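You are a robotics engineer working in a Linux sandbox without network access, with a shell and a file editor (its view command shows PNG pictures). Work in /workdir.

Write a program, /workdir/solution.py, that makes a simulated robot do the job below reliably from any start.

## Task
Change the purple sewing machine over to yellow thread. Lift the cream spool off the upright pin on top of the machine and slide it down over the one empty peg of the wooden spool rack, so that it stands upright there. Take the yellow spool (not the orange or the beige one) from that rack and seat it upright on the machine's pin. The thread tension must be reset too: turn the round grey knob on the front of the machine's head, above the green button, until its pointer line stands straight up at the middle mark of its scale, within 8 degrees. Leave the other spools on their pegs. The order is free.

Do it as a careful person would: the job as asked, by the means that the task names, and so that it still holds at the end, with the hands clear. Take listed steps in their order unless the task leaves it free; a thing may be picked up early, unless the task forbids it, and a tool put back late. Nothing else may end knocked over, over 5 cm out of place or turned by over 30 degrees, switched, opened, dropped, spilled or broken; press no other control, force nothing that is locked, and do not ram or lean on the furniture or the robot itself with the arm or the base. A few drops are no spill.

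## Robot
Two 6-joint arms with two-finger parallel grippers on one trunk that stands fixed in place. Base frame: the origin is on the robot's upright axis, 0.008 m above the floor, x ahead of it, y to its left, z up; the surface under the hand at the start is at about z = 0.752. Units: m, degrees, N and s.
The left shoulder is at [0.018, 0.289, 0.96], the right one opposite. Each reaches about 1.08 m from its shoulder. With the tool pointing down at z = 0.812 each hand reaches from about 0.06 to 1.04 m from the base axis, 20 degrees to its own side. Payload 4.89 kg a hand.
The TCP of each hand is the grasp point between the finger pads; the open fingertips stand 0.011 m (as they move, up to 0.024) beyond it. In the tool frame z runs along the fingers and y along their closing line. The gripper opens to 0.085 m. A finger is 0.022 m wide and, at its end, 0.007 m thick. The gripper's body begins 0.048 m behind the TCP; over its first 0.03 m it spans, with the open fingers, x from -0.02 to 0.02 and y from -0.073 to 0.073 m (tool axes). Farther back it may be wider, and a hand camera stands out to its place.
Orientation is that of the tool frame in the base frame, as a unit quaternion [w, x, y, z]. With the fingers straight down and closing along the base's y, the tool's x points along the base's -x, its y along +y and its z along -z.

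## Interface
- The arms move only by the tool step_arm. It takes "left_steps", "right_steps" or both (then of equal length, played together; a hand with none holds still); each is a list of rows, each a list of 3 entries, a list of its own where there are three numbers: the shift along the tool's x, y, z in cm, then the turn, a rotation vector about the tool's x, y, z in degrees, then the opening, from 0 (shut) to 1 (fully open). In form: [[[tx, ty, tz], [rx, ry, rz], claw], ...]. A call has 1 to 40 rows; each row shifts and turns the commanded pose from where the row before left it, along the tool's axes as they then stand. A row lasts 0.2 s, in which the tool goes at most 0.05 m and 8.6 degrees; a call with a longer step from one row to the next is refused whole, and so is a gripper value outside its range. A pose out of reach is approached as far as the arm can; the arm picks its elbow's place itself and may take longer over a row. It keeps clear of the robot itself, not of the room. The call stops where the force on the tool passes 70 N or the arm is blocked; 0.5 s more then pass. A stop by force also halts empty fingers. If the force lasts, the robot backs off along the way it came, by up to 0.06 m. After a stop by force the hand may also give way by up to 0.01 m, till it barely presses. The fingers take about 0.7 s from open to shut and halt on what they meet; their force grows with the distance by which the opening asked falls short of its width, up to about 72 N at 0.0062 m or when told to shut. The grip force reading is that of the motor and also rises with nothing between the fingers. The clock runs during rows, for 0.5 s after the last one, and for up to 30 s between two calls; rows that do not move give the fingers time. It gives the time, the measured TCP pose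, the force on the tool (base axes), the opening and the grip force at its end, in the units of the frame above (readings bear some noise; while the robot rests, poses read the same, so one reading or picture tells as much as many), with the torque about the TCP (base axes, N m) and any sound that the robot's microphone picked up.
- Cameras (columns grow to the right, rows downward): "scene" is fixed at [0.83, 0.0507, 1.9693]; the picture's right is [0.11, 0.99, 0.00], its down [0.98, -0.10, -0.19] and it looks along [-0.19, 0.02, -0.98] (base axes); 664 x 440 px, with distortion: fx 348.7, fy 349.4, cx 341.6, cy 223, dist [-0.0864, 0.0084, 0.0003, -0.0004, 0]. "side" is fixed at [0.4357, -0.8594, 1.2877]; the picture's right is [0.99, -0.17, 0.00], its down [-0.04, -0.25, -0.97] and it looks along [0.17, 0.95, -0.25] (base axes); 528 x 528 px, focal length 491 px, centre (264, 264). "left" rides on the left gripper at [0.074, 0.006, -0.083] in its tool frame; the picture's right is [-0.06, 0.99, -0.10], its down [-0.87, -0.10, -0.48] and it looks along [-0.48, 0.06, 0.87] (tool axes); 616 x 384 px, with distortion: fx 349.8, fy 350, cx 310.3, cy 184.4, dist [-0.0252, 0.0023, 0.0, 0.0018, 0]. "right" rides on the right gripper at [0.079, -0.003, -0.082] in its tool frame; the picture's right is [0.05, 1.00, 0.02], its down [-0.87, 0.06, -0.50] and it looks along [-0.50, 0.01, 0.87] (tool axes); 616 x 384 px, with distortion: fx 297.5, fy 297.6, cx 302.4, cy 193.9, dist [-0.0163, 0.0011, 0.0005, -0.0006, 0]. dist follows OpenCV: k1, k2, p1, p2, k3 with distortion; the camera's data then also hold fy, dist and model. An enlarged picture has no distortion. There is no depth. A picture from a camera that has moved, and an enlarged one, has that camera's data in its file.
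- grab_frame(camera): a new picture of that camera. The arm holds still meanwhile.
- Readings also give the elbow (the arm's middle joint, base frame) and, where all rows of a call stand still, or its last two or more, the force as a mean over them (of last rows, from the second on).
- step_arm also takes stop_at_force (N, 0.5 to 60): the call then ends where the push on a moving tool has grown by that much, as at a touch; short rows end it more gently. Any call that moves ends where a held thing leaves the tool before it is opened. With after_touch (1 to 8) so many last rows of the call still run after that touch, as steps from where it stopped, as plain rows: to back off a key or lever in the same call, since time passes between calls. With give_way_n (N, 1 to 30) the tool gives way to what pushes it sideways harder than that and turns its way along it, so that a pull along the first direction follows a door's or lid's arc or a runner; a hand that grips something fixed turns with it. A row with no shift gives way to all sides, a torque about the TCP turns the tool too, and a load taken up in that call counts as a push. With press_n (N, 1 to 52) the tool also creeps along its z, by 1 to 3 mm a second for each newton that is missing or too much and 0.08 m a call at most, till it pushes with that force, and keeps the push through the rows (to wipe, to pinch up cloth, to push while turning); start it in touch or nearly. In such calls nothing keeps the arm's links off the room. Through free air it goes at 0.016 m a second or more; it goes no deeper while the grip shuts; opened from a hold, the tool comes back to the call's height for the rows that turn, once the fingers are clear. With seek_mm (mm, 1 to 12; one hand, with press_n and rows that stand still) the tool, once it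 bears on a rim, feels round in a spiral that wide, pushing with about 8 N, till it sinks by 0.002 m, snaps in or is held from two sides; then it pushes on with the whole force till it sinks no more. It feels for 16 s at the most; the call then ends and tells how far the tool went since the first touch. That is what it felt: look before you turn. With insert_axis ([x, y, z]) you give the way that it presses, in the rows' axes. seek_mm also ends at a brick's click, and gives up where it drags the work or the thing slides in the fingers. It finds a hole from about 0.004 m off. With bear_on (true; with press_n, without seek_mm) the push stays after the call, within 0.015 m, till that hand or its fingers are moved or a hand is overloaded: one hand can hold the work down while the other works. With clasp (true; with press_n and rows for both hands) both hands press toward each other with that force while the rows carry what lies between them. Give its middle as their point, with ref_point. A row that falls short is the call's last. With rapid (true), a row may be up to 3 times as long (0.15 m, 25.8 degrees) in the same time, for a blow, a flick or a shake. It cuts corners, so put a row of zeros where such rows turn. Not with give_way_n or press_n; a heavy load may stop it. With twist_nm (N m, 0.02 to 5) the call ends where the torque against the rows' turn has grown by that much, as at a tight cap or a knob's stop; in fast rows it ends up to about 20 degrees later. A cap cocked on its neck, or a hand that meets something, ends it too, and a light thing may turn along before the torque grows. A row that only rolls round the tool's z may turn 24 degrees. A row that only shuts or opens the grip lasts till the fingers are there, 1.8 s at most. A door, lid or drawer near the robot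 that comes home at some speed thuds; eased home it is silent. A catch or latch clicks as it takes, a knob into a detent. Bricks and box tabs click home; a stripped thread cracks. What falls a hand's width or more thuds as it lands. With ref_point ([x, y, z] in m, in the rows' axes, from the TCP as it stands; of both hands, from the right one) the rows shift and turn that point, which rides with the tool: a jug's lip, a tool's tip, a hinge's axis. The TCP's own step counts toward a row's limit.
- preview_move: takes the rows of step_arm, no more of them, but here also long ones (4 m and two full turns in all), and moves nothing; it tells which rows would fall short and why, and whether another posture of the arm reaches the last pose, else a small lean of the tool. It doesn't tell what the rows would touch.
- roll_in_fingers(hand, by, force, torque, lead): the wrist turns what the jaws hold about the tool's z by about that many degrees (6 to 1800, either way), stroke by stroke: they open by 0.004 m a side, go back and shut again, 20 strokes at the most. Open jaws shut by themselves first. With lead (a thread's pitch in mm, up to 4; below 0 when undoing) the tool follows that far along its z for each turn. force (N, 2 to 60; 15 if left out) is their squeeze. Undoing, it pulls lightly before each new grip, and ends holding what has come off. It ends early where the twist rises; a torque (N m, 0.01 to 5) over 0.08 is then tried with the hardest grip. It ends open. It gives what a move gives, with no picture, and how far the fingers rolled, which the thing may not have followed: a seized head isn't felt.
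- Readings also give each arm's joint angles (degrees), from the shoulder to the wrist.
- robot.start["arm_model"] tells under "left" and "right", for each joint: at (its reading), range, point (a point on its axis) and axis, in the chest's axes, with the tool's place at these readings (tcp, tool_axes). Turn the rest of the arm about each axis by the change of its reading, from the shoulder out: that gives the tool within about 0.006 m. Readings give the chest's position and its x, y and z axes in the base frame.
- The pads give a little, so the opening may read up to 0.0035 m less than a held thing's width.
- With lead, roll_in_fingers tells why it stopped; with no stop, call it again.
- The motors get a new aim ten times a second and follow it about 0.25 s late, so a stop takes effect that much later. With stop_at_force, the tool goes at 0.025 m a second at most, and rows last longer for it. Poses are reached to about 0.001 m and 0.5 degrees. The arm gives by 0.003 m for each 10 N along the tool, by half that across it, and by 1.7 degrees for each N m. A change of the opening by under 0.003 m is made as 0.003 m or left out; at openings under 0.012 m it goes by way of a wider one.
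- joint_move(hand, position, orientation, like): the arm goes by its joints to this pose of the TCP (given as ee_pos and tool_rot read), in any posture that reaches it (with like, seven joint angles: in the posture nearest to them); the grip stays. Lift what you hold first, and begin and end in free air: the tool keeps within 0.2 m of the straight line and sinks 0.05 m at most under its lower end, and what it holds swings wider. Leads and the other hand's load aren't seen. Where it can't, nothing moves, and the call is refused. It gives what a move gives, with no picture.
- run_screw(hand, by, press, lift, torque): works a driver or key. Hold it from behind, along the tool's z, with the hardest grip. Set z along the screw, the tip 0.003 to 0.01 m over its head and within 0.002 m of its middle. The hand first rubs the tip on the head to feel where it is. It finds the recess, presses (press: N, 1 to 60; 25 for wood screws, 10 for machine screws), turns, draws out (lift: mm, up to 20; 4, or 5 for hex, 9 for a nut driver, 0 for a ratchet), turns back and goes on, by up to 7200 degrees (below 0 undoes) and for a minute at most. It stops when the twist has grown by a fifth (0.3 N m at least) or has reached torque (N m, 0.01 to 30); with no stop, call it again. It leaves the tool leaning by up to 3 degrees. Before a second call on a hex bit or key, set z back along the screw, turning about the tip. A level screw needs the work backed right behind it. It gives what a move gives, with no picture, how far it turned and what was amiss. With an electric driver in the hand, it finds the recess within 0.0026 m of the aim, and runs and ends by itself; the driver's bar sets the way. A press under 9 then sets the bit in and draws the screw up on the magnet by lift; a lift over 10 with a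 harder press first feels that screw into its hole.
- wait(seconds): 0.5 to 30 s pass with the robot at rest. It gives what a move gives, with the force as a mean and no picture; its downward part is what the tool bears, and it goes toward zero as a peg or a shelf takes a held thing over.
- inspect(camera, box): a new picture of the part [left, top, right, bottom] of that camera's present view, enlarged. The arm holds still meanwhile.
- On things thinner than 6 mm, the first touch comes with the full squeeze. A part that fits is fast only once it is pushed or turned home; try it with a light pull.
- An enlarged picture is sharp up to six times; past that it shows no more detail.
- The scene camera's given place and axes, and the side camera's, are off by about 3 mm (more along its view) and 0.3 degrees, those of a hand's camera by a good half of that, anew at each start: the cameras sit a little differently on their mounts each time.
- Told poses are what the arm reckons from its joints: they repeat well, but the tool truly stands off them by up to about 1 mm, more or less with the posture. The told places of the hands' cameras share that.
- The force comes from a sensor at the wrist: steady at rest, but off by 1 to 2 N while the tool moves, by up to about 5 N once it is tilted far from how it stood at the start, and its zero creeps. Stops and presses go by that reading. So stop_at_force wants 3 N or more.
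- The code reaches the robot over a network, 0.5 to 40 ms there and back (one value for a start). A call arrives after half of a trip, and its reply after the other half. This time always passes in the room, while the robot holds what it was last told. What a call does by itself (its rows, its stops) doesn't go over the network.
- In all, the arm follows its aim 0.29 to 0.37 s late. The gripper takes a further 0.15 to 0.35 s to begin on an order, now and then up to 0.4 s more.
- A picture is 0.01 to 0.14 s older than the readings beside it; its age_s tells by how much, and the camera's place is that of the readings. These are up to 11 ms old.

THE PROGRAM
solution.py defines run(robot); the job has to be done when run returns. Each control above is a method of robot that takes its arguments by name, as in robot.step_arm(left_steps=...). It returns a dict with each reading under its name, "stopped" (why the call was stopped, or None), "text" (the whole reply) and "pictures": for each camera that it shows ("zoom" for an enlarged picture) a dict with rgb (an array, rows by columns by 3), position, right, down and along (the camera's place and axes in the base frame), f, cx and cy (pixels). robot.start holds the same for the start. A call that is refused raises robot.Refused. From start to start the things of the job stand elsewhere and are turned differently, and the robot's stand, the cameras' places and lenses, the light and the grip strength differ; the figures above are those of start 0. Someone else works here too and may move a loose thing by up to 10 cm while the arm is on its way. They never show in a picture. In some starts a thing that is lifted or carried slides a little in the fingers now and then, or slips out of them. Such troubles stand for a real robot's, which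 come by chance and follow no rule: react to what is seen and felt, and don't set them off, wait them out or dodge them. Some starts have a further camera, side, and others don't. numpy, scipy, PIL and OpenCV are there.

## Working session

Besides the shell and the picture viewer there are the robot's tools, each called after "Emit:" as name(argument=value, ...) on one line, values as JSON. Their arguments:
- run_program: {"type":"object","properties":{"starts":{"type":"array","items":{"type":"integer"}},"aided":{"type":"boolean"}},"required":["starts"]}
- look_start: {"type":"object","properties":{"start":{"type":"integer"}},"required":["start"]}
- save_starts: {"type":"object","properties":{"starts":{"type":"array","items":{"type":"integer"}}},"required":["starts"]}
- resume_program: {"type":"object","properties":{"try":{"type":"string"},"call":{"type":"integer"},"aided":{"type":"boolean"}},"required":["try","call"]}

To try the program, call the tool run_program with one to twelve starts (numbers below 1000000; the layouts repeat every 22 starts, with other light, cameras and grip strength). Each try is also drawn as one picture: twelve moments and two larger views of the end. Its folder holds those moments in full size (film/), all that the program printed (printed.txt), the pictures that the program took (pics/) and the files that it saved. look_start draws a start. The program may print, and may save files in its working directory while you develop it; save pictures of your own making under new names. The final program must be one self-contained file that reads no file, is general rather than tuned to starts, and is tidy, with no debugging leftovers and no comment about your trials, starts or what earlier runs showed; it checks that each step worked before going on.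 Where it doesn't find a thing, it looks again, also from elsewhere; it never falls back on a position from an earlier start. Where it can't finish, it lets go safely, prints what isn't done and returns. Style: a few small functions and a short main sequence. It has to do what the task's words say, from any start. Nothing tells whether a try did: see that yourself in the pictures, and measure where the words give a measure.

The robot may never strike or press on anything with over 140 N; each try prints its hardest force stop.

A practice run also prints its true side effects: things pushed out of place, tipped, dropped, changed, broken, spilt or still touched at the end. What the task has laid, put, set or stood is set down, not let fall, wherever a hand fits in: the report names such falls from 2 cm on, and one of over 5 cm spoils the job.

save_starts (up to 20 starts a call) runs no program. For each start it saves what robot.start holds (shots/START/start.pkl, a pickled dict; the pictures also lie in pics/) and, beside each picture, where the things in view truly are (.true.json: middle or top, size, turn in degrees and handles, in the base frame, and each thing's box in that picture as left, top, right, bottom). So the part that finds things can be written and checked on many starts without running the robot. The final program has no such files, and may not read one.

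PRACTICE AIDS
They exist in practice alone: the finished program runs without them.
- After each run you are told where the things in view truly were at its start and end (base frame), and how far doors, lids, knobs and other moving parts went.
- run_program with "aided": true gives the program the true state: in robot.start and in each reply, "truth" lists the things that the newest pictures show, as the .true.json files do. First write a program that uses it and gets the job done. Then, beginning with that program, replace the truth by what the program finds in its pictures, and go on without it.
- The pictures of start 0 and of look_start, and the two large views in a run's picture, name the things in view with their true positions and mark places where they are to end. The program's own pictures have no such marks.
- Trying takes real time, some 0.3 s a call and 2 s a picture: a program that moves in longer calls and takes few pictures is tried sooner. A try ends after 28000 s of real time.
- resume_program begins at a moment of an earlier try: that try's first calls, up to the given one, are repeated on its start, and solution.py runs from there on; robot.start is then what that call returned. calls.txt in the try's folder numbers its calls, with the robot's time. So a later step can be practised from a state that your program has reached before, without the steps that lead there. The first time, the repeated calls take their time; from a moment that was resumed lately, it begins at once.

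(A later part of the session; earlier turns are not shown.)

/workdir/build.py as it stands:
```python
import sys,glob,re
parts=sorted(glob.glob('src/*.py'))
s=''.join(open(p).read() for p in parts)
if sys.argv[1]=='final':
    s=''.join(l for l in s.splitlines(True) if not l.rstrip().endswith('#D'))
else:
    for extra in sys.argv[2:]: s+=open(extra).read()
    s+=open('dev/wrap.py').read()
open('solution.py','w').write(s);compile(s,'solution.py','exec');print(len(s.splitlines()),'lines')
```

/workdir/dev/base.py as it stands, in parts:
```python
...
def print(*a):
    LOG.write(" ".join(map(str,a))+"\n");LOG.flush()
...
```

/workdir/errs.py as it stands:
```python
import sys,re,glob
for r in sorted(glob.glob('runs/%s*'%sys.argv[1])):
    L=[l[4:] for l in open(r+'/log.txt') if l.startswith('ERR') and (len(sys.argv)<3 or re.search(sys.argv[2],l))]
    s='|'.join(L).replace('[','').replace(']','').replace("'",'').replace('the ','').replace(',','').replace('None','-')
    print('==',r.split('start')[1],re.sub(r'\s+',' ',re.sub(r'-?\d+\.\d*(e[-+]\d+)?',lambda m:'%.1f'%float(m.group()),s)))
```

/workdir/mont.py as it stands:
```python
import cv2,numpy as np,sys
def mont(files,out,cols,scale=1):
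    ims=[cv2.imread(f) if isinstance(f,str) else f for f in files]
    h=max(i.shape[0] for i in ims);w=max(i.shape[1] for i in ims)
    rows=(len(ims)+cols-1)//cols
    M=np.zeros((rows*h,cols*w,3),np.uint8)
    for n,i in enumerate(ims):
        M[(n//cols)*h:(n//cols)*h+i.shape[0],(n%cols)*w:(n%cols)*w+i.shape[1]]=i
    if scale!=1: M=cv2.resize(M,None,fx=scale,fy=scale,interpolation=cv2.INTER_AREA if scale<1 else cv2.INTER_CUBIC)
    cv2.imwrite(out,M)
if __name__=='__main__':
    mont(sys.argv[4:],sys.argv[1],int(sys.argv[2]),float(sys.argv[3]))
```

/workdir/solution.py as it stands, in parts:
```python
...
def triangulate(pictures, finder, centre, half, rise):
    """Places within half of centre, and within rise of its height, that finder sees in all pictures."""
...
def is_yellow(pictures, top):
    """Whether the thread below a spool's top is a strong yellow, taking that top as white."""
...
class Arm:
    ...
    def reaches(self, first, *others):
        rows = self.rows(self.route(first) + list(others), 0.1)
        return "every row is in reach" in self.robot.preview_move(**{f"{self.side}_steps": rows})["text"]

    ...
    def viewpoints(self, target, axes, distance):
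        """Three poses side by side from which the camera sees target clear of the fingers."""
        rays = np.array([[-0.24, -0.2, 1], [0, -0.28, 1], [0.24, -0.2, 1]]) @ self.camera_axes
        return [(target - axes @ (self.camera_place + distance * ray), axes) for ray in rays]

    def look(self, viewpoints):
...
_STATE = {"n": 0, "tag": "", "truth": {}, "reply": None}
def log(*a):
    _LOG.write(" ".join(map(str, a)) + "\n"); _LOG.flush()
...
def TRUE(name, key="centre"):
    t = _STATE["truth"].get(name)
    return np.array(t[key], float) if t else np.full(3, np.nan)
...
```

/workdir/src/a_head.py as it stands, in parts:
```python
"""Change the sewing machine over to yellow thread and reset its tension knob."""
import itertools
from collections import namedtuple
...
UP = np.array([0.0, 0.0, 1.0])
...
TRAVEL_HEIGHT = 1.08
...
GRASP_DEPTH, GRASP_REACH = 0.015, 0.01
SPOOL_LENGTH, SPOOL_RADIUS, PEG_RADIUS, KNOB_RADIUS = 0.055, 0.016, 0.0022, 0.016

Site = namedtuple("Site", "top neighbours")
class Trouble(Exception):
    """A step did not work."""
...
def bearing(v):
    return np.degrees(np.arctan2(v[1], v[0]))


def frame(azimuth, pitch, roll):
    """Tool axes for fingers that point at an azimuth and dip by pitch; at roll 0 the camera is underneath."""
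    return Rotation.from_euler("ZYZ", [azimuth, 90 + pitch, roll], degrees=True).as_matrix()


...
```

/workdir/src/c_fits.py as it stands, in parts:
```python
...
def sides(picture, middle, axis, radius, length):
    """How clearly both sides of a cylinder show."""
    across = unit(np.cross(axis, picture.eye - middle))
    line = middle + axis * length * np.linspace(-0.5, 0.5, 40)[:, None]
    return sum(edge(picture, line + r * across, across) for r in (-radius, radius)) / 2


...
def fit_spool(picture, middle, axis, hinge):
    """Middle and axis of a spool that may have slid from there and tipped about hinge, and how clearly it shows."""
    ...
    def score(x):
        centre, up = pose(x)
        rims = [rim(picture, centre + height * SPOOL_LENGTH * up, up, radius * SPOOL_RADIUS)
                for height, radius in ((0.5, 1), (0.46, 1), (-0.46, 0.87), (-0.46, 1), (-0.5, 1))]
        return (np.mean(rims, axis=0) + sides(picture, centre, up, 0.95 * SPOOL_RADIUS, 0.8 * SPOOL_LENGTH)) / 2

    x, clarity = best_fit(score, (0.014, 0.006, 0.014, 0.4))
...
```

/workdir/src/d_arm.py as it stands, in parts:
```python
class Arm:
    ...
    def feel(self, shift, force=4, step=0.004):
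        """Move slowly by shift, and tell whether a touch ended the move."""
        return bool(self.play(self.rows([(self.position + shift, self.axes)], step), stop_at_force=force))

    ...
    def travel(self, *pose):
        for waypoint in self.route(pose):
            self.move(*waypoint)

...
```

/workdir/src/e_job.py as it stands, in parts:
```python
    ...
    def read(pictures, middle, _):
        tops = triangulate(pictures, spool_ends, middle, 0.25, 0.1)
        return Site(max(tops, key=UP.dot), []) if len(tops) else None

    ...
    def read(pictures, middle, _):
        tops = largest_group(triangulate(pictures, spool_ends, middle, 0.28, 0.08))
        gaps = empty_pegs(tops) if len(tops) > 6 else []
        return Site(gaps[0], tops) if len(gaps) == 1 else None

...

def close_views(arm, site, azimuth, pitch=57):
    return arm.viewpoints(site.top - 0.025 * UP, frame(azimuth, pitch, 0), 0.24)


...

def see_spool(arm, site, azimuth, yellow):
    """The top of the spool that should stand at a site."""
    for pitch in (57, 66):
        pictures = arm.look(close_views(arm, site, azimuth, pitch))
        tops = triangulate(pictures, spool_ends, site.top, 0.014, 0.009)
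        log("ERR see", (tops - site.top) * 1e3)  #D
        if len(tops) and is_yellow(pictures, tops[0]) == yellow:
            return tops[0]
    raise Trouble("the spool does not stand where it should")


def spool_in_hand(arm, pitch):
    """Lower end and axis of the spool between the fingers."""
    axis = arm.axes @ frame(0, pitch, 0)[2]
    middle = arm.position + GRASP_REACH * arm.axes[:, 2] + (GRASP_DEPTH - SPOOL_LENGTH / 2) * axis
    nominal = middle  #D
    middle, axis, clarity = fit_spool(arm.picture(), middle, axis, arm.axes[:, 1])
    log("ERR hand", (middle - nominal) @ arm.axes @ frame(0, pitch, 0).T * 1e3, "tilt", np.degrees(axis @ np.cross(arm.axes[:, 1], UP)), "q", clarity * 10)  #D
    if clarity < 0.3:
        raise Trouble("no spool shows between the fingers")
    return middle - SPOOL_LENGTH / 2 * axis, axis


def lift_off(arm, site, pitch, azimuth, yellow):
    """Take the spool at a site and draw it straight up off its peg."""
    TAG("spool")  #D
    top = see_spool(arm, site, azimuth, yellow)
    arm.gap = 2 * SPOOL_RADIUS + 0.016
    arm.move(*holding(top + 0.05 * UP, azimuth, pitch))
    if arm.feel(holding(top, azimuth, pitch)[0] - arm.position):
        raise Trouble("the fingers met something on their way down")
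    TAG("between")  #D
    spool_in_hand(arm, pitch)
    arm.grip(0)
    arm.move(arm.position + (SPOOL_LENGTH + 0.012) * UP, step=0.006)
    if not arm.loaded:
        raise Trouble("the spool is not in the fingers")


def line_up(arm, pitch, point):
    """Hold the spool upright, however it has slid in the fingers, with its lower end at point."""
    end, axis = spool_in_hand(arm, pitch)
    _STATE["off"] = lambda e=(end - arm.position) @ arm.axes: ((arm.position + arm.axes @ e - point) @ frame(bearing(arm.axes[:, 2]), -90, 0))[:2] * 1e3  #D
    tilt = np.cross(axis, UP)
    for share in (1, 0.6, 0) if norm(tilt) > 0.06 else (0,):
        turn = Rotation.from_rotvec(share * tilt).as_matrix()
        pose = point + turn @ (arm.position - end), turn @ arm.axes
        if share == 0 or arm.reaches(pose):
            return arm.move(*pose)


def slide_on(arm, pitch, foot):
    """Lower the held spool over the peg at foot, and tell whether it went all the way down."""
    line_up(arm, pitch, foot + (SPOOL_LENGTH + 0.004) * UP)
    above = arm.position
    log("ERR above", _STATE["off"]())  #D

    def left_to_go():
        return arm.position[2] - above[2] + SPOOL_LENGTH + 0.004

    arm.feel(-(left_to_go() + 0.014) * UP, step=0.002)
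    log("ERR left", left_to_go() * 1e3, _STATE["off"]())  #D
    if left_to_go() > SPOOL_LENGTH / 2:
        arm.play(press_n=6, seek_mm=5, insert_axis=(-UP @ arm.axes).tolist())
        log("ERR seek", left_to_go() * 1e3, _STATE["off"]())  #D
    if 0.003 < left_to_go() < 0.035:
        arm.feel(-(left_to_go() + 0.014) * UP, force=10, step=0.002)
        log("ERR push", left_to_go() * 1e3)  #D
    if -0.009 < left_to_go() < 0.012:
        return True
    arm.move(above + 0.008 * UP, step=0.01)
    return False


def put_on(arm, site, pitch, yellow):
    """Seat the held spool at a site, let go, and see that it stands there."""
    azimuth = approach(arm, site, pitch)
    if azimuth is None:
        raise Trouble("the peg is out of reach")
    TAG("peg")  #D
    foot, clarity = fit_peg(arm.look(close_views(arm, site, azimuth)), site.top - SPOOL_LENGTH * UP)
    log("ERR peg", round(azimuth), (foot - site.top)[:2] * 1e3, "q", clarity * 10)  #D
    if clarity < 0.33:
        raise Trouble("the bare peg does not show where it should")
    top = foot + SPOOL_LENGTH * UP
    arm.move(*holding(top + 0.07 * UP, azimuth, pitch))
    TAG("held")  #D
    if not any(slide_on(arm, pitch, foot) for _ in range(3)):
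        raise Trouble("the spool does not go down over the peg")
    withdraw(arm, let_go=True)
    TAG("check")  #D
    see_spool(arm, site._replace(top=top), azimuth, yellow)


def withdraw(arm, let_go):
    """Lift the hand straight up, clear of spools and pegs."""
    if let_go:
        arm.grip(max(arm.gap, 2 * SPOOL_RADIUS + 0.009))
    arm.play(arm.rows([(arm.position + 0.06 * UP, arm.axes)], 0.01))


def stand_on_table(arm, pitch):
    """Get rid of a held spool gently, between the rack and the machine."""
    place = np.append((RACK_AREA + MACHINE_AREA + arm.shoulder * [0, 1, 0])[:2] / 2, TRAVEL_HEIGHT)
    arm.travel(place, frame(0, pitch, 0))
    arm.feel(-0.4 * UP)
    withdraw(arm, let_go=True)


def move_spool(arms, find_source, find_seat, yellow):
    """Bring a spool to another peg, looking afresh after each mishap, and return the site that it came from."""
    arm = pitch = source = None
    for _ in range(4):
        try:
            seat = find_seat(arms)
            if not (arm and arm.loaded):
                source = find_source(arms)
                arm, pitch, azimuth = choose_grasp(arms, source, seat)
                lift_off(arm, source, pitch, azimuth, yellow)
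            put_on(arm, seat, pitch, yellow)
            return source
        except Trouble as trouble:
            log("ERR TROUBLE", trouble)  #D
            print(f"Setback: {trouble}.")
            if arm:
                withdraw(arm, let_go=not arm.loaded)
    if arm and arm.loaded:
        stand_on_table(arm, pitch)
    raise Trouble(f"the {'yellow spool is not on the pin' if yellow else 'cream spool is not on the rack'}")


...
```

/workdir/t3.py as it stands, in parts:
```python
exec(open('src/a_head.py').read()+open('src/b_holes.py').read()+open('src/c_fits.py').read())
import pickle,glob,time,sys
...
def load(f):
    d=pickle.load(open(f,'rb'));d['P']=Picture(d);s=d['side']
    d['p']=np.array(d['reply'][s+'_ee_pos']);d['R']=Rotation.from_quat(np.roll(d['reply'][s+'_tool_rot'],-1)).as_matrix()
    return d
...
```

View /workdir/my/a.png

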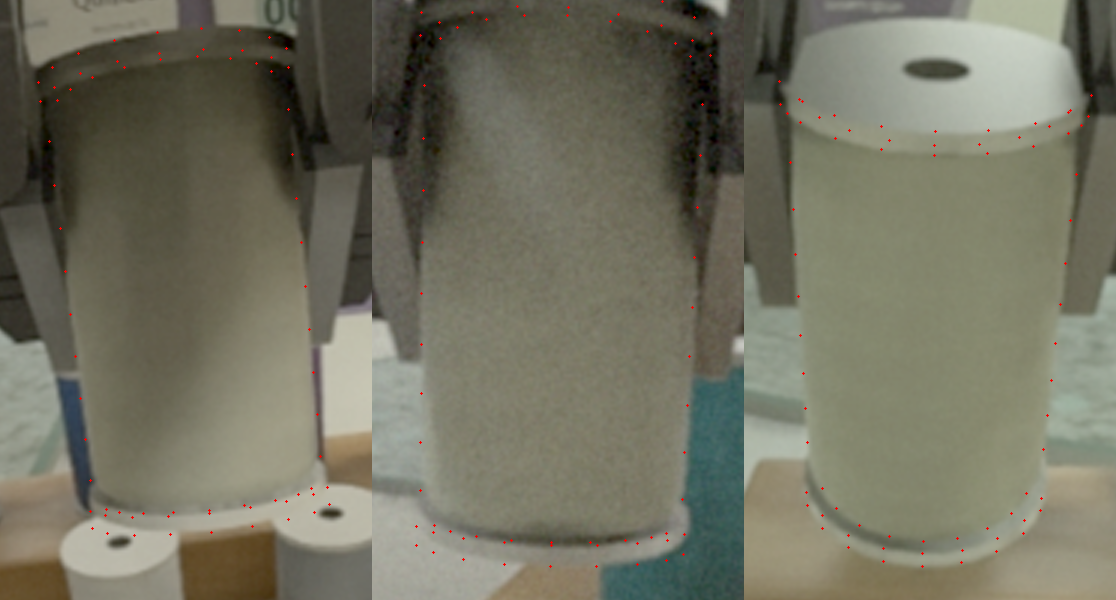

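```bash
cd /workdir && python - <<'E'
def rep(a,b):
    global s
    assert s.count(a)==1,a
    s=s.replace(a,b)
p='src/c_fits.py';s=open(p).read()
rep('''        return (np.mean(rims, axis=0) + sides(picture, centre, up, 0.95 * SPOOL_RADIUS, 0.8 * SPOOL_LENGTH)) / 2
''','''        thread = sides(picture, centre, up, 0.95 * SPOOL_RADIUS, 0.8 * SPOOL_LENGTH)
        return 0.7 * np.mean(rims, axis=0) + 0.3 * thread - 0.08 * abs(x[:, 0, 3])
''')
open(p,'w').write(s)
p='src/e_job.py';s=open(p).read()
a=s.index('def close_views');b=s.index('def spool_in_hand')
s=s[:a]+'''def close_views(arm, site, azimuth, pitch, distance=0.24):
    return arm.viewpoints(site.top - 0.025 * UP, frame(azimuth, pitch + 7, 0), distance)


def holding(top, azimuth, pitch):
    """The pose in which the fingertips hold an upright spool just below its top."""
    axes = frame(azimuth, pitch, 0)
    return top - GRASP_DEPTH * UP - GRASP_REACH * axes[:, 2], axes


def clearance(site, azimuth, pitch):
    """Room that the hand keeps from the neighbouring spools and the steps under them, as far as it matters."""
    position, axes = holding(site.top, azimuth, pitch)
    corners = position + np.vstack([HAND_CORNERS, HAND_CORNERS * [1, -1, 1]]) @ axes.T
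    rooms = [max(norm(offset[:2]) - radius, offset[2] + depth) for top in site.neighbours for offset in corners - top
             for radius, depth in ((SPOOL_RADIUS, 0), (2.3 * SPOOL_RADIUS, SPOOL_LENGTH))]
    return min(rooms + [0.009])


def approach(arm, site, pitch):
    """The roomiest azimuth from which the arm can look at a site and work there, and its room."""
    turns = sorted(range(-132, 133, 12) if len(site.neighbours) else (-10, 0, 10), key=abs)
    rooms = {azimuth: clearance(site, azimuth, pitch) for azimuth in bearing(site.top - arm.shoulder) + turns}
    for azimuth in sorted(rooms, key=rooms.get, reverse=True):
        poses = [holding(site.top + height * UP, azimuth + margin, pitch)
                 for height, margin in ((0.075, 0), (-0.015, -4), (-0.015, 4), (0.075, 0))]
        if rooms[azimuth] > -0.008 and arm.reaches(*close_views(arm, site, azimuth, pitch), *poses):
            return azimuth, rooms[azimuth]
    raise Trouble("a peg is out of reach")


def choose_grasp(arms, source, seat):
    """An arm, an azimuth and a pitch with which to take a spool from source so that it can be put on seat."""
    nearest = sorted(arms, key=lambda arm: sum(norm(site.top - arm.shoulder) for site in (source, seat)))
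    rooms = {}
    for pitch, arm in itertools.product((50, 58, 43, 36), nearest):
        with contextlib.suppress(Trouble):
            azimuth, room = approach(arm, source, pitch)
            rooms[arm, azimuth, pitch] = min(room, approach(arm, seat, pitch)[1], 0.006)
    log("ERR options", [(o[0].side[0], round(o[1]), o[2], round(r * 1e3)) for o, r in rooms.items()])  #D
    if not rooms:
        raise Trouble("neither arm reaches both pegs")
    return max(rooms, key=rooms.get)


def see_spool(arm, site, azimuth, pitch, yellow):
    """The top of the spool that should stand at a site."""
    for distance in (0.24, 0.22):
        pictures = arm.look(close_views(arm, site, azimuth, pitch, distance))
        tops = triangulate(pictures, spool_ends, site.top, 0.014, 0.009)
        log("ERR see", (tops - site.top) * 1e3)  #D
        if len(tops) and is_yellow(pictures, tops[0]) == yellow:
            return tops[0]
    raise Trouble("the spool does not stand where it should")


'''+s[b:]
rep('def lift_off(arm, site, pitch, azimuth, yellow)','def lift_off(arm, site, azimuth, pitch, yellow)')
rep('see_spool(arm, site, azimuth, yellow)','see_spool(arm, site, azimuth, pitch, yellow)')
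rep('site._replace(top=top), azimuth, yellow)','site._replace(top=top), azimuth, pitch, yellow)')
rep('''    azimuth = approach(arm, site, pitch)
    if azimuth is None:
        raise Trouble("the peg is out of reach")
''','''    azimuth, _ = approach(arm, site, pitch)
''')
rep('arm.look(close_views(arm, site, azimuth))','arm.look(close_views(arm, site, azimuth, pitch))')
rep('log("ERR peg", round(azimuth), (foot - site.top)[:2] * 1e3, "q", clarity * 10)  #D','''_STATE["names"] = ("yellow thread spool", "spool pin") if yellow else ("cream thread spool", "free rack peg")  #D
    log("ERR peg", arm.side[0], round(azimuth), pitch, (foot - site.top)[:2] * 1e3, "q", clarity * 10)  #D
    log("ERR Tpeg", (foot - TRUE(_STATE["names"][1], "top")) @ frame(azimuth, -90, 0) * 1e3)  #D''')
rep('''    tilt = np.cross(axis, UP)
''','''    log("ERR Tspool", (end + axis * SPOOL_LENGTH / 2 - TRUE(_STATE["names"][0])) @ frame(bearing(arm.axes[:, 2]), -90, 0) * 1e3, _STATE["truth"].get(_STATE["names"][0], {}).get("tilt"))  #D
    tilt = np.cross(axis, UP)
''')
rep('arm, pitch, azimuth = choose_grasp','arm, azimuth, pitch = choose_grasp')
rep('lift_off(arm, source, pitch, azimuth, yellow)','lift_off(arm, source, azimuth, pitch, yellow)')
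rep('force=10, step=0.002','force=20, step=0.002')
open(p,'w').write(s)
p='src/a_head.py';s=open(p).read()
rep('import itertools','import contextlib\nimport itertools')
rep('SPOOL_LENGTH, SPOOL_RADIUS,','''HAND_CORNERS = np.array([[11, 31, 23], [-11, 31, 23], [11, 36, -5], [18, 31, -17], [18, 42, -22], [18, 52, -24],
                         [18, 62, -50], [18, 68, -72], [90, 12, -85], [90, 12, -110]]) / 1000
SPOOL_LENGTH, SPOOL_RADIUS,''')
open(p,'w').write(s)
E
python build.py dev; python - <<'E'
import os;os.chdir('/tmp');exec(open('/workdir/solution.py').read())
lo=[np.array([0,-0.058*i,0]) for i in range(7)];hi=[p+[0.068,0,0.03] for p in lo]
print('     ',*['%4d'%a for a in range(-135,136,15)])
for nm,S in (('peg',Site(lo[0],np.array(lo[1:]+hi))),('yel',Site(hi[6],np.array(lo+hi[:6])))):
  for p in (58,50,43,36): print(nm,p,*['%4.0f'%(clearance(S,a,p)*1e3) for a in range(-135,136,15)])
E
```

```text
735 lines
      -135 -120 -105  -90  -75  -60  -45  -30  -15    0   15   30   45   60   75   90  105  120  135
peg 58   -2   -9    1    0    3    5    5    6    9    9    4    2   -1    5    3   -4    1   -9   -2
peg 50   -3   -9    2    0    2    7    7    7    9    9    4   -2   -2    3    2   -8    2   -9   -3
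peg 43   -4   -8    3    0    1    6    9    7    9    9    4   -5   -6    2    1  -10    1   -8   -6
peg 36   -5   -8    4    0    0    4    9    7    9    9    4   -7  -11    2    0  -10   -7   -8  -11
yel 58   -1    5    9    9    9    5   -1    2    4    9    9    7    9    9    9    9    9    9    9
yel 50   -2    3    9    2    9    3   -2   -2    4    9    9    7    9    9    9    9    9    9    9
yel 43   -6    2    9    3    9    2   -6   -5    4    9    9    7    9    9    9    9    9    9    9
yel 36  -11    2    9    2    8   -2  -11   -7    4    9    9    7    9    9    9    9    9    9    9
```

Emit:
run_program(starts=[1021,1033,1022,1015,1012], aided=true)

```text
start 1021: the program ran to its end; ended at 217 s after 244 calls; force stops 0; side effects: none; picture: runs/017_start1021/film.png
truly, at the start (base frame, m): cream thread spool middle [0.88, 0.126, 1.042], turned -83.0 degrees; free rack peg top [0.326, 0.389, 0.78], turned -73.0 degrees; yellow thread spool middle [0.495, 0.077, 0.838], turned 128.0 degrees; spool pin top [0.88, 0.126, 1.014], turned -83.0 degrees; tension dial middle [0.798, 0.325, 0.956], turned to -38.0 degrees (shut -40.0, open 40.0); orange thread spool middle [0.478, 0.133, 0.838], turned 11.0 degrees; green thread spool middle [0.43, 0.057, 0.808], turned 149.0 degrees; brown thread spool middle [0.413, 0.112, 0.808], turned 112.0 degrees; blue thread spool middle [0.408, 0.354, 0.838], turned -137.0 degrees; red thread spool middle [0.46, 0.188, 0.838], turned -26.0 degrees; teal thread spool middle [0.39, 0.409, 0.838], turned -174.0 degrees; purple thread spool middle [0.425, 0.298, 0.838], turned -100.0 degrees
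truly, at the end (base frame, m): cream thread spool middle [0.325, 0.387, 0.808], turned 11.0 degrees; free rack peg top [0.324, 0.386, 0.78], turned -72.0 degrees; yellow thread spool middle [0.879, 0.127, 1.042], turned 101.0 degrees; spool pin top [0.88, 0.126, 1.014], turned -83.0 degrees; tension dial middle [0.798, 0.325, 0.956], turned to 0.4 degrees (shut -40.0, open 40.0); teal thread spool middle [0.389, 0.407, 0.838], turned -173.0 degrees; marker cap middle [0.521, 0.761, 0.773], turned -75.0 degrees; blue thread spool middle [0.407, 0.352, 0.838], turned -136.0 degrees; fabric marker middle [0.574, 0.776, 0.773], turned -75.0 degrees
truly, parts that move: tension dial turns from -40 (shut) to 40 (open) degrees: -38 at the start, -38 to 0.4 on the way, 0.4 at the end; speed control slides from -32 (shut) to 32 (open) mm: 0 at the start, 0 to 0 on the way, 0 at the end; needle button slides from 0 (shut) to 3 (open) mm: -0 at the start, -0 to -0 on the way, -0 at the end; winder spindle turns from 0 (shut) to 360 (open) degrees: 0 at the start, 0 to 0 on the way, 0 at the end; bobbin winder lever turns from 0 (shut) to 35 (open) degrees: 0 at the start, 0 to 0 on the way, 0 at the end; thread take-up slides from -2 (shut) to 36 (open) mm: -0 at the start, -0 to -0 on the way, -0 at the end; start-stop button slides from 0 (shut) to 3 (open) mm: -0 at the start, -0 to -0 on the way, -0 at the end; reset button slides from 0 (shut) to 3 (open) mm: -0 at the start, -0 to -0 on the way, -0 at the end

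start 1033: the program ran to its end; ended at 245 s after 231 calls; force stops 0; side effects: none; picture: runs/017_start1033/film.png
truly, at the start (base frame, m): cream thread spool middle [0.896, 0.128, 1.039], turned -85.0 degrees; free rack peg top [0.336, 0.266, 0.778], turned -78.0 degrees; yellow thread spool middle [0.473, -0.061, 0.835], turned -163.0 degrees; spool pin top [0.896, 0.128, 1.012], turned -85.0 degrees; tension dial middle [0.819, 0.329, 0.954], turned to -38.0 degrees (shut -40.0, open 40.0); orange thread spool middle [0.461, -0.004, 0.835], turned 6.0 degrees; red thread spool middle [0.45, 0.053, 0.835], turned -31.0 degrees; pink thread spool middle [0.438, 0.11, 0.835], turned -68.0 degrees; brown thread spool middle [0.395, -0.018, 0.805], turned 107.0 degrees; green thread spool middle [0.407, -0.074, 0.805], turned 144.0 degrees
truly, at the end (base frame, m): cream thread spool middle [0.337, 0.267, 0.805], turned 150.0 degrees; free rack peg top [0.337, 0.267, 0.778], turned -78.0 degrees; yellow thread spool middle [0.895, 0.128, 1.039], turned -113.0 degrees; spool pin top [0.896, 0.128, 1.012], turned -85.0 degrees; tension dial middle [0.819, 0.329, 0.954], turned to -1.9 degrees (shut -40.0, open 40.0); marker cap middle [0.552, 0.771, 0.77], turned -77.0 degrees
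truly, parts that move: tension dial turns from -40 (shut) to 40 (open) degrees: -38 at the start, -38 to -1.9 on the way, -1.9 at the end; speed control slides from -32 (shut) to 32 (open) mm: 0 at the start, 0 to 0 on the way, 0 at the end; needle button slides from 0 (shut) to 3 (open) mm: -0 at the start, -0 to -0 on the way, -0 at the end; winder spindle turns from 0 (shut) to 360 (open) degrees: 0 at the start, 0 to 0 on the way, 0 at the end; bobbin winder lever turns from 0 (shut) to 35 (open) degrees: 0 at the start, 0 to 0 on the way, 0 at the end; thread take-up slides from -2 (shut) to 36 (open) mm: -0 at the start, -0 to -0 on the way, -0 at the end; hand wheel turns from 0 (shut) to 360 (open) degrees: 0 at the start, 0 to 0 on the way, 0 at the end; reset button slides from 0 (shut) to 3 (open) mm: -0 at the start, -0 to -0 on the way, -0 at the end

start 1022: the program ran to its end; ended at 214 s after 172 calls; force stops 0; side effects: none; picture: runs/017_start1022/film.png
truly, at the start (base frame, m): cream thread spool middle [0.874, 0.141, 1.025], turned -84.0 degrees; free rack peg top [0.343, 0.145, 0.764], turned -72.0 degrees; yellow thread spool middle [0.514, -0.166, 0.821], turned 69.0 degrees; spool pin top [0.874, 0.141, 0.998], turned -84.0 degrees; tension dial middle [0.794, 0.34, 0.94], turned to -38.0 degrees (shut -40.0, open 40.0); orange thread spool middle [0.497, -0.11, 0.821], turned 12.0 degrees; red thread spool middle [0.479, -0.055, 0.821], turned -25.0 degrees; pink thread spool middle [0.461, 0.0, 0.821], turned -62.0 degrees; brown thread spool middle [0.432, -0.131, 0.791], turned 113.0 degrees; green thread spool middle [0.45, -0.187, 0.791], turned 150.0 degrees; beige thread spool middle [0.414, -0.076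, 0.791], turned 76.0 degrees; purple thread spool middle [0.443, 0.055, 0.821], turned -99.0 degrees; black thread spool middle [0.396, -0.021, 0.791], turned 39.0 degrees
truly, at the end (base frame, m): cream thread spool middle [0.342, 0.143, 0.791], turned -59.0 degrees; free rack peg top [0.343, 0.143, 0.764], turned -72.0 degrees; yellow thread spool middle [0.873, 0.14, 1.025], turned 84.0 degrees; spool pin top [0.874, 0.141, 0.998], turned -84.0 degrees; tension dial middle [0.794, 0.34, 0.94], turned to -0.4 degrees (shut -40.0, open 40.0)
truly, parts that move: tension dial turns from -40 (shut) to 40 (open) degrees: -38 at the start, -38.1 to -0.4 on the way, -0.4 at the end; speed control slides from -32 (shut) to 32 (open) mm: 0 at the start, 0 to 0 on the way, 0 at the end; needle button slides from 0 (shut) to 3 (open) mm: -0 at the start, -0 to -0 on the way, -0 at the end; winder spindle turns from 0 (shut) to 360 (open) degrees: 0 at the start, 0 to 0 on the way, 0 at the end; bobbin winder lever turns from 0 (shut) to 35 (open) degrees: 0 at the start, 0 to 0 on the way, 0 at the end; thread take-up slides from -2 (shut) to 36 (open) mm: -0 at the start, -0 to -0 on the way, -0 at the end; reset button slides from 0 (shut) to 3 (open) mm: -0 at the start, -0 to -0 on the way, -0 at the end; hand wheel turns from 0 (shut) to 360 (open) degrees: 0 at the start, 0 to 0 on the way, 0 at the end

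start 1015: the program ran to its end; ended at 216 s after 202 calls; force stops 0; side effects: none; picture: runs/017_start1015/film.png
truly, at the start (base frame, m): cream thread spool middle [0.876, -0.09, 1.027], turned -95.0 degrees; free rack peg top [0.343, -0.036, 0.765], turned -81.0 degrees; yellow thread spool middle [0.463, -0.369, 0.823], turned 7.0 degrees; spool pin top [0.876, -0.09, 1.0], turned -95.0 degrees; tension dial middle [0.837, 0.121, 0.942], turned to -38.0 degrees (shut -40.0, open 40.0)
truly, at the end (base frame, m): cream thread spool middle [0.343, -0.035, 0.793], turned -109.0 degrees; yellow thread spool middle [0.875, -0.09, 1.027], turned -49.0 degrees; spool pin top [0.876, -0.09, 1.0], turned -95.0 degrees; tension dial middle [0.837, 0.121, 0.942], turned to -0.4 degrees (shut -40.0, open 40.0); spent reel middle [0.521, -0.589, 0.778], turned -119.0 degrees; spent reel middle [0.512, -0.612, 0.778], turned -119.0 degrees; scrap bowl middle [0.514, -0.6, 0.778], turned -119.0 degrees; marker cap middle [0.656, 0.605, 0.758], turned -87.0 degrees
truly, parts that move: tension dial turns from -40 (shut) to 40 (open) degrees: -38 at the start, -38 to -0.4 on the way, -0.4 at the end; speed control slides from -32 (shut) to 32 (open) mm: 0 at the start, 0 to 0 on the way, 0 at the end; needle button slides from 0 (shut) to 3 (open) mm: -0 at the start, -0 to -0 on the way, -0 at the end; winder spindle turns from 0 (shut) to 360 (open) degrees: 0 at the start, 0 to 0 on the way, 0 at the end; thread take-up slides from -2 (shut) to 36 (open) mm: -0 at the start, -0 to -0 on the way, -0 at the end; bobbin winder lever turns from 0 (shut) to 35 (open) degrees: 0 at the start, 0 to 0 on the way, 0 at the end; reset button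 slides from 0 (shut) to 3 (open) mm: -0 at the start, -0 to -0 on the way, -0 at the end; start-stop button slides from 0 (shut) to 3 (open) mm: -0 at the start, -0 to -0 on the way, -0 at the end

start 1012: the program ran to its end; ended at 248 s after 227 calls; force stops 0; side effects: none; picture: runs/017_start1012/film.png
truly, at the start (base frame, m): cream thread spool middle [0.994, 0.03, 1.025], turned -90.0 degrees; free rack peg top [0.428, 0.217, 0.763], turned -90.0 degrees; yellow thread spool middle [0.498, -0.13, 0.821], turned 65.0 degrees; spool pin top [0.994, 0.03, 0.998], turned -90.0 degrees; tension dial middle [0.937, 0.237, 0.94], turned to -38.0 degrees (shut -40.0, open 40.0); orange thread spool middle [0.498, -0.072, 0.821], turned -6.0 degrees; red thread spool middle [0.498, -0.014, 0.821], turned -43.0 degrees; pink thread spool middle [0.497, 0.044, 0.821], turned -80.0 degrees; brown thread spool middle [0.43, -0.073, 0.791], turned 95.0 degrees; green thread spool middle [0.43, -0.131, 0.791], turned 132.0 degrees; beige thread spool middle [0.43, -0.015, 0.791], turned 58.0 degrees; purple thread spool middle [0.497, 0.102, 0.821], turned -117.0 degrees; black thread spool middle [0.429, 0.043, 0.791], turned 21.0 degrees
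truly, at the end (base frame, m): cream thread spool middle [0.428, 0.219, 0.791], turned -133.0 degrees; free rack peg top [0.428, 0.217, 0.763], turned -90.0 degrees; yellow thread spool middle [0.993, 0.03, 1.025], turned 44.0 degrees; spool pin top [0.994, 0.03, 0.998], turned -90.0 degrees; tension dial middle [0.937, 0.237, 0.94], turned to 1.0 degrees (shut -40.0, open 40.0)
truly, parts that move: tension dial turns from -40 (shut) to 40 (open) degrees: -38 at the start, -38.1 to 1 on the way, 1 at the end; speed control slides from -32 (shut) to 32 (open) mm: 0 at the start, 0 to 0 on the way, 0 at the end; needle button slides from 0 (shut) to 3 (open) mm: -0 at the start, -0 to -0 on the way, -0 at the end; winder spindle turns from 0 (shut) to 360 (open) degrees: 0 at the start, 0 to 0 on the way, 0 at the end; bobbin winder lever turns from 0 (shut) to 35 (open) degrees: 0 at the start, 0 to 0 on the way, 0 at the end; thread take-up slides from -2 (shut) to 36 (open) mm: -0 at the start, -0 to -0 on the way, -0 at the end; hand wheel turns from 0 (shut) to 360 (open) degrees: 0 at the start, 0 to 0 on the way, 0 at the end; reset button slides from 0 (shut) to 3 (open) mm: -0 at the start, -0 to -0 on the way, -0 at the end
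```

```bash
cd /workdir; python errs.py 017 '^ERR (peg|T|left|seek|push|touch)' | cut -c1-900
```

```text
== 1012 peg l -58 50 -0.6 -0.7 q 4.2 |Tpeg 0.2 0.2 2.6 |Tspool 2.4 -0.5 1.4 0 |left -1.0 -0.7 -0.1 |peg l -15 50 4.3 -1.1 q 6.2 |Tpeg -0.3 -0.9 -0.2 |Tspool 2.2 -0.9 0.6 1 |left 22.4 -0.0 -0.1 |push 1.1 |touch -0.5 |touch -2.9 
== 1015 peg r 3 50 1.1 0.2 q 5.7 |Tpeg 1.5 -0.7 0.0 |Tspool 3.8 -2.0 -1.8 2 |left 18.7 0.1 -0.6 |push -1.1 |peg r 13 50 -0.3 0.0 q 7.3 |Tpeg 0.9 -1.2 -1.7 |Tspool 2.9 -1.7 -2.4 0 |left 25.5 0.5 0.1 |push -1.2 |touch -5.7 
== 1021 peg l 79 58 -2.1 -2.8 q 6.7 |Tpeg -1.1 2.1 2.9 |Tspool 1.8 1.7 1.6 4 |left 10.3 -0.5 0.5 |push 0.0 |peg l -11 50 1.1 0.7 q 6.5 |Tpeg -1.4 2.6 3.4 |Tspool 1.4 2.2 2.0 0 |left -1.4 -0.6 -0.0 |touch -3.0 
== 1022 peg l 11 50 1.3 2.4 q 4.4 |Tpeg 2.1 -0.6 -2.5 |Tspool 4.5 -0.5 -0.9 0 |left 1.8 -0.5 -0.0 |peg r 27 50 -0.4 -0.0 q 7.4 |Tpeg 1.2 -1.6 0.5 |Tspool 2.7 -1.6 -0.9 0 |left 5.6 -0.3 0.1 |push -1.3 |touch -4.8 
== 1033 peg l -136 50 -0.3 -1.8 q 7.1 |Tpeg -0.3 1.2 -1.9 |Tspool 2.9 0.9 -1.5 0 |left 39.7 -0.1 -0.3 |seek 0.8 1.5 0.5 |peg l -11 50 -0.9 0.5 q 6.7 |Tpeg 1.0 0.7 -2.1 |Tspool 2.6 0.6 -2.4 0 |left 13.0 0.6 -0.4 |push -0.5 |touch -5.6 |touch -7.2 
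```

```bash
cd /workdir && python errs.py 017 '^ERR (knob|touch|pinch)' | cut -c1-400; python - <<'E'
p='src/c_fits.py';s=open(p).read()
s=s.replace('((0.5, 1), (0.46, 1), (-0.46, 0.87), (-0.46, 1), (-0.5, 1))','((0.49, 1), (0.45, 1), (-0.45, 0.87), (-0.45, 1), (-0.49, 1))').replace('0.95 * SPOOL_RADIUS','0.93 * SPOOL_RADIUS')
open(p,'w').write(s)
E
cat > t15.py <<'E'
from t3 import *
for f in sorted(glob.glob('runs/017*/*held*.pkl')):
    d=load(f);R=d['R'];pitch=np.degrees(np.arcsin(-R[2,2]));axis=UP;m=d['p']+0.01*R[:,2]+(0.015-0.0275)*axis
    c,a,q=fit_spool(d['P'],m,axis,R[:,1]);B=R@frame(0,pitch,0).T
    t=min((d['truth'][n] for n in('cream thread spool','yellow thread spool')),key=lambda t:norm(t['centre']-c))
    print(f[14:18],(c-t['centre'])@B*1e3,'%.1f'%np.degrees((a@B)[0]),t['tilt'],'%.2f'%q,end=' | ')
E
python t15.py
```

```text
== 1012 knob -2.9 -1.7 -1.6 -37.1 q 5.3 |touch -0.5 |pinch -6.9 32.3 |knob -0.2 -2.4 -2.2 -3.2 q 6.1 |touch -2.9 |pinch -9.5 32.3 |knob -0.8 -2.4 -2.1 1.3 q 5.9 
== 1015 knob -4.8 -1.9 -2.9 -38.2 q 7.8 |touch -5.7 |pinch -12.3 32.5 |knob -3.6 -1.9 -3.3 -0.2 q 7.6 
== 1021 knob 1.5 -3.7 -0.4 -38.9 q 7.2 |touch -3.0 |pinch -9.5 32.4 |knob 1.4 -3.7 -0.6 -0.5 q 7.7 
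== 1022 knob -2.3 -0.7 -1.6 -38.3 q 7.7 |touch -4.8 |pinch -11.2 32.4 |knob -1.4 -0.7 -1.9 -0.4 q 8.2 
== 1033 knob -3.1 -0.4 2.5 -35.6 q 8.1 |touch -5.6 |pinch -12.1 32.5 |knob -1.7 -0.8 2.7 -3.2 q 8.4 |touch -7.2 |pinch -13.6 32.5 |knob -1.7 -0.4 2.7 -1.7 q 8.4 
1012 [-0.3 -0.5  2.5] 1.9 0 0.50 | 1012 [-0.1 -0.9  1.4] 2.7 1 0.57 | 1015 [ 1.6 -1.9 -1. ] -0.2 2 0.62 | 1015 [ 0.6 -1.6 -1.7] 0.3 0 0.67 | 1021 [-0.7  1.7  3. ] -2.2 4 0.44 | 1021 [-1.2  2.2  3.1] 1.9 0 0.60 | 1022 [ 2.  -0.4 -0. ] 1.5 0 0.54 | 1022 [ 0.1 -1.7 -0.1] 0.1 0 0.70 | 1033 [ 0.6  1.  -0.9] 1.3 0 0.56 | 1033 [ 0.3  0.7 -1.8] 0.7 0 0.62 | 
```

```bash
cd /workdir && python - <<'E'
def rep(a,b):
    global s
    assert s.count(a)==1,a
    s=s.replace(a,b)
p='src/e_job.py';s=open(p).read()
a=s.index('def stand_on_table');b=s.index('def move_spool')
s=s[:a]+'''def stand_on_table(arm, place, pitch):
    """Set a held spool down gently on the table below place."""
    arm.travel(np.append(place[:2], TRAVEL_HEIGHT), frame(bearing(place - arm.shoulder), pitch, 0))
    arm.feel(-0.4 * UP)
    withdraw(arm, let_go=True)


'''+s[b:]
rep('stand_on_table(arm, pitch)\n','stand_on_table(arm, (source.top + seat.top) / 2, pitch)\n')
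rep('arm = pitch = source = None','arm = pitch = source = seat = None')
open(p,'w').write(s)
E
python build.py dev
```

```text
734 lines
```

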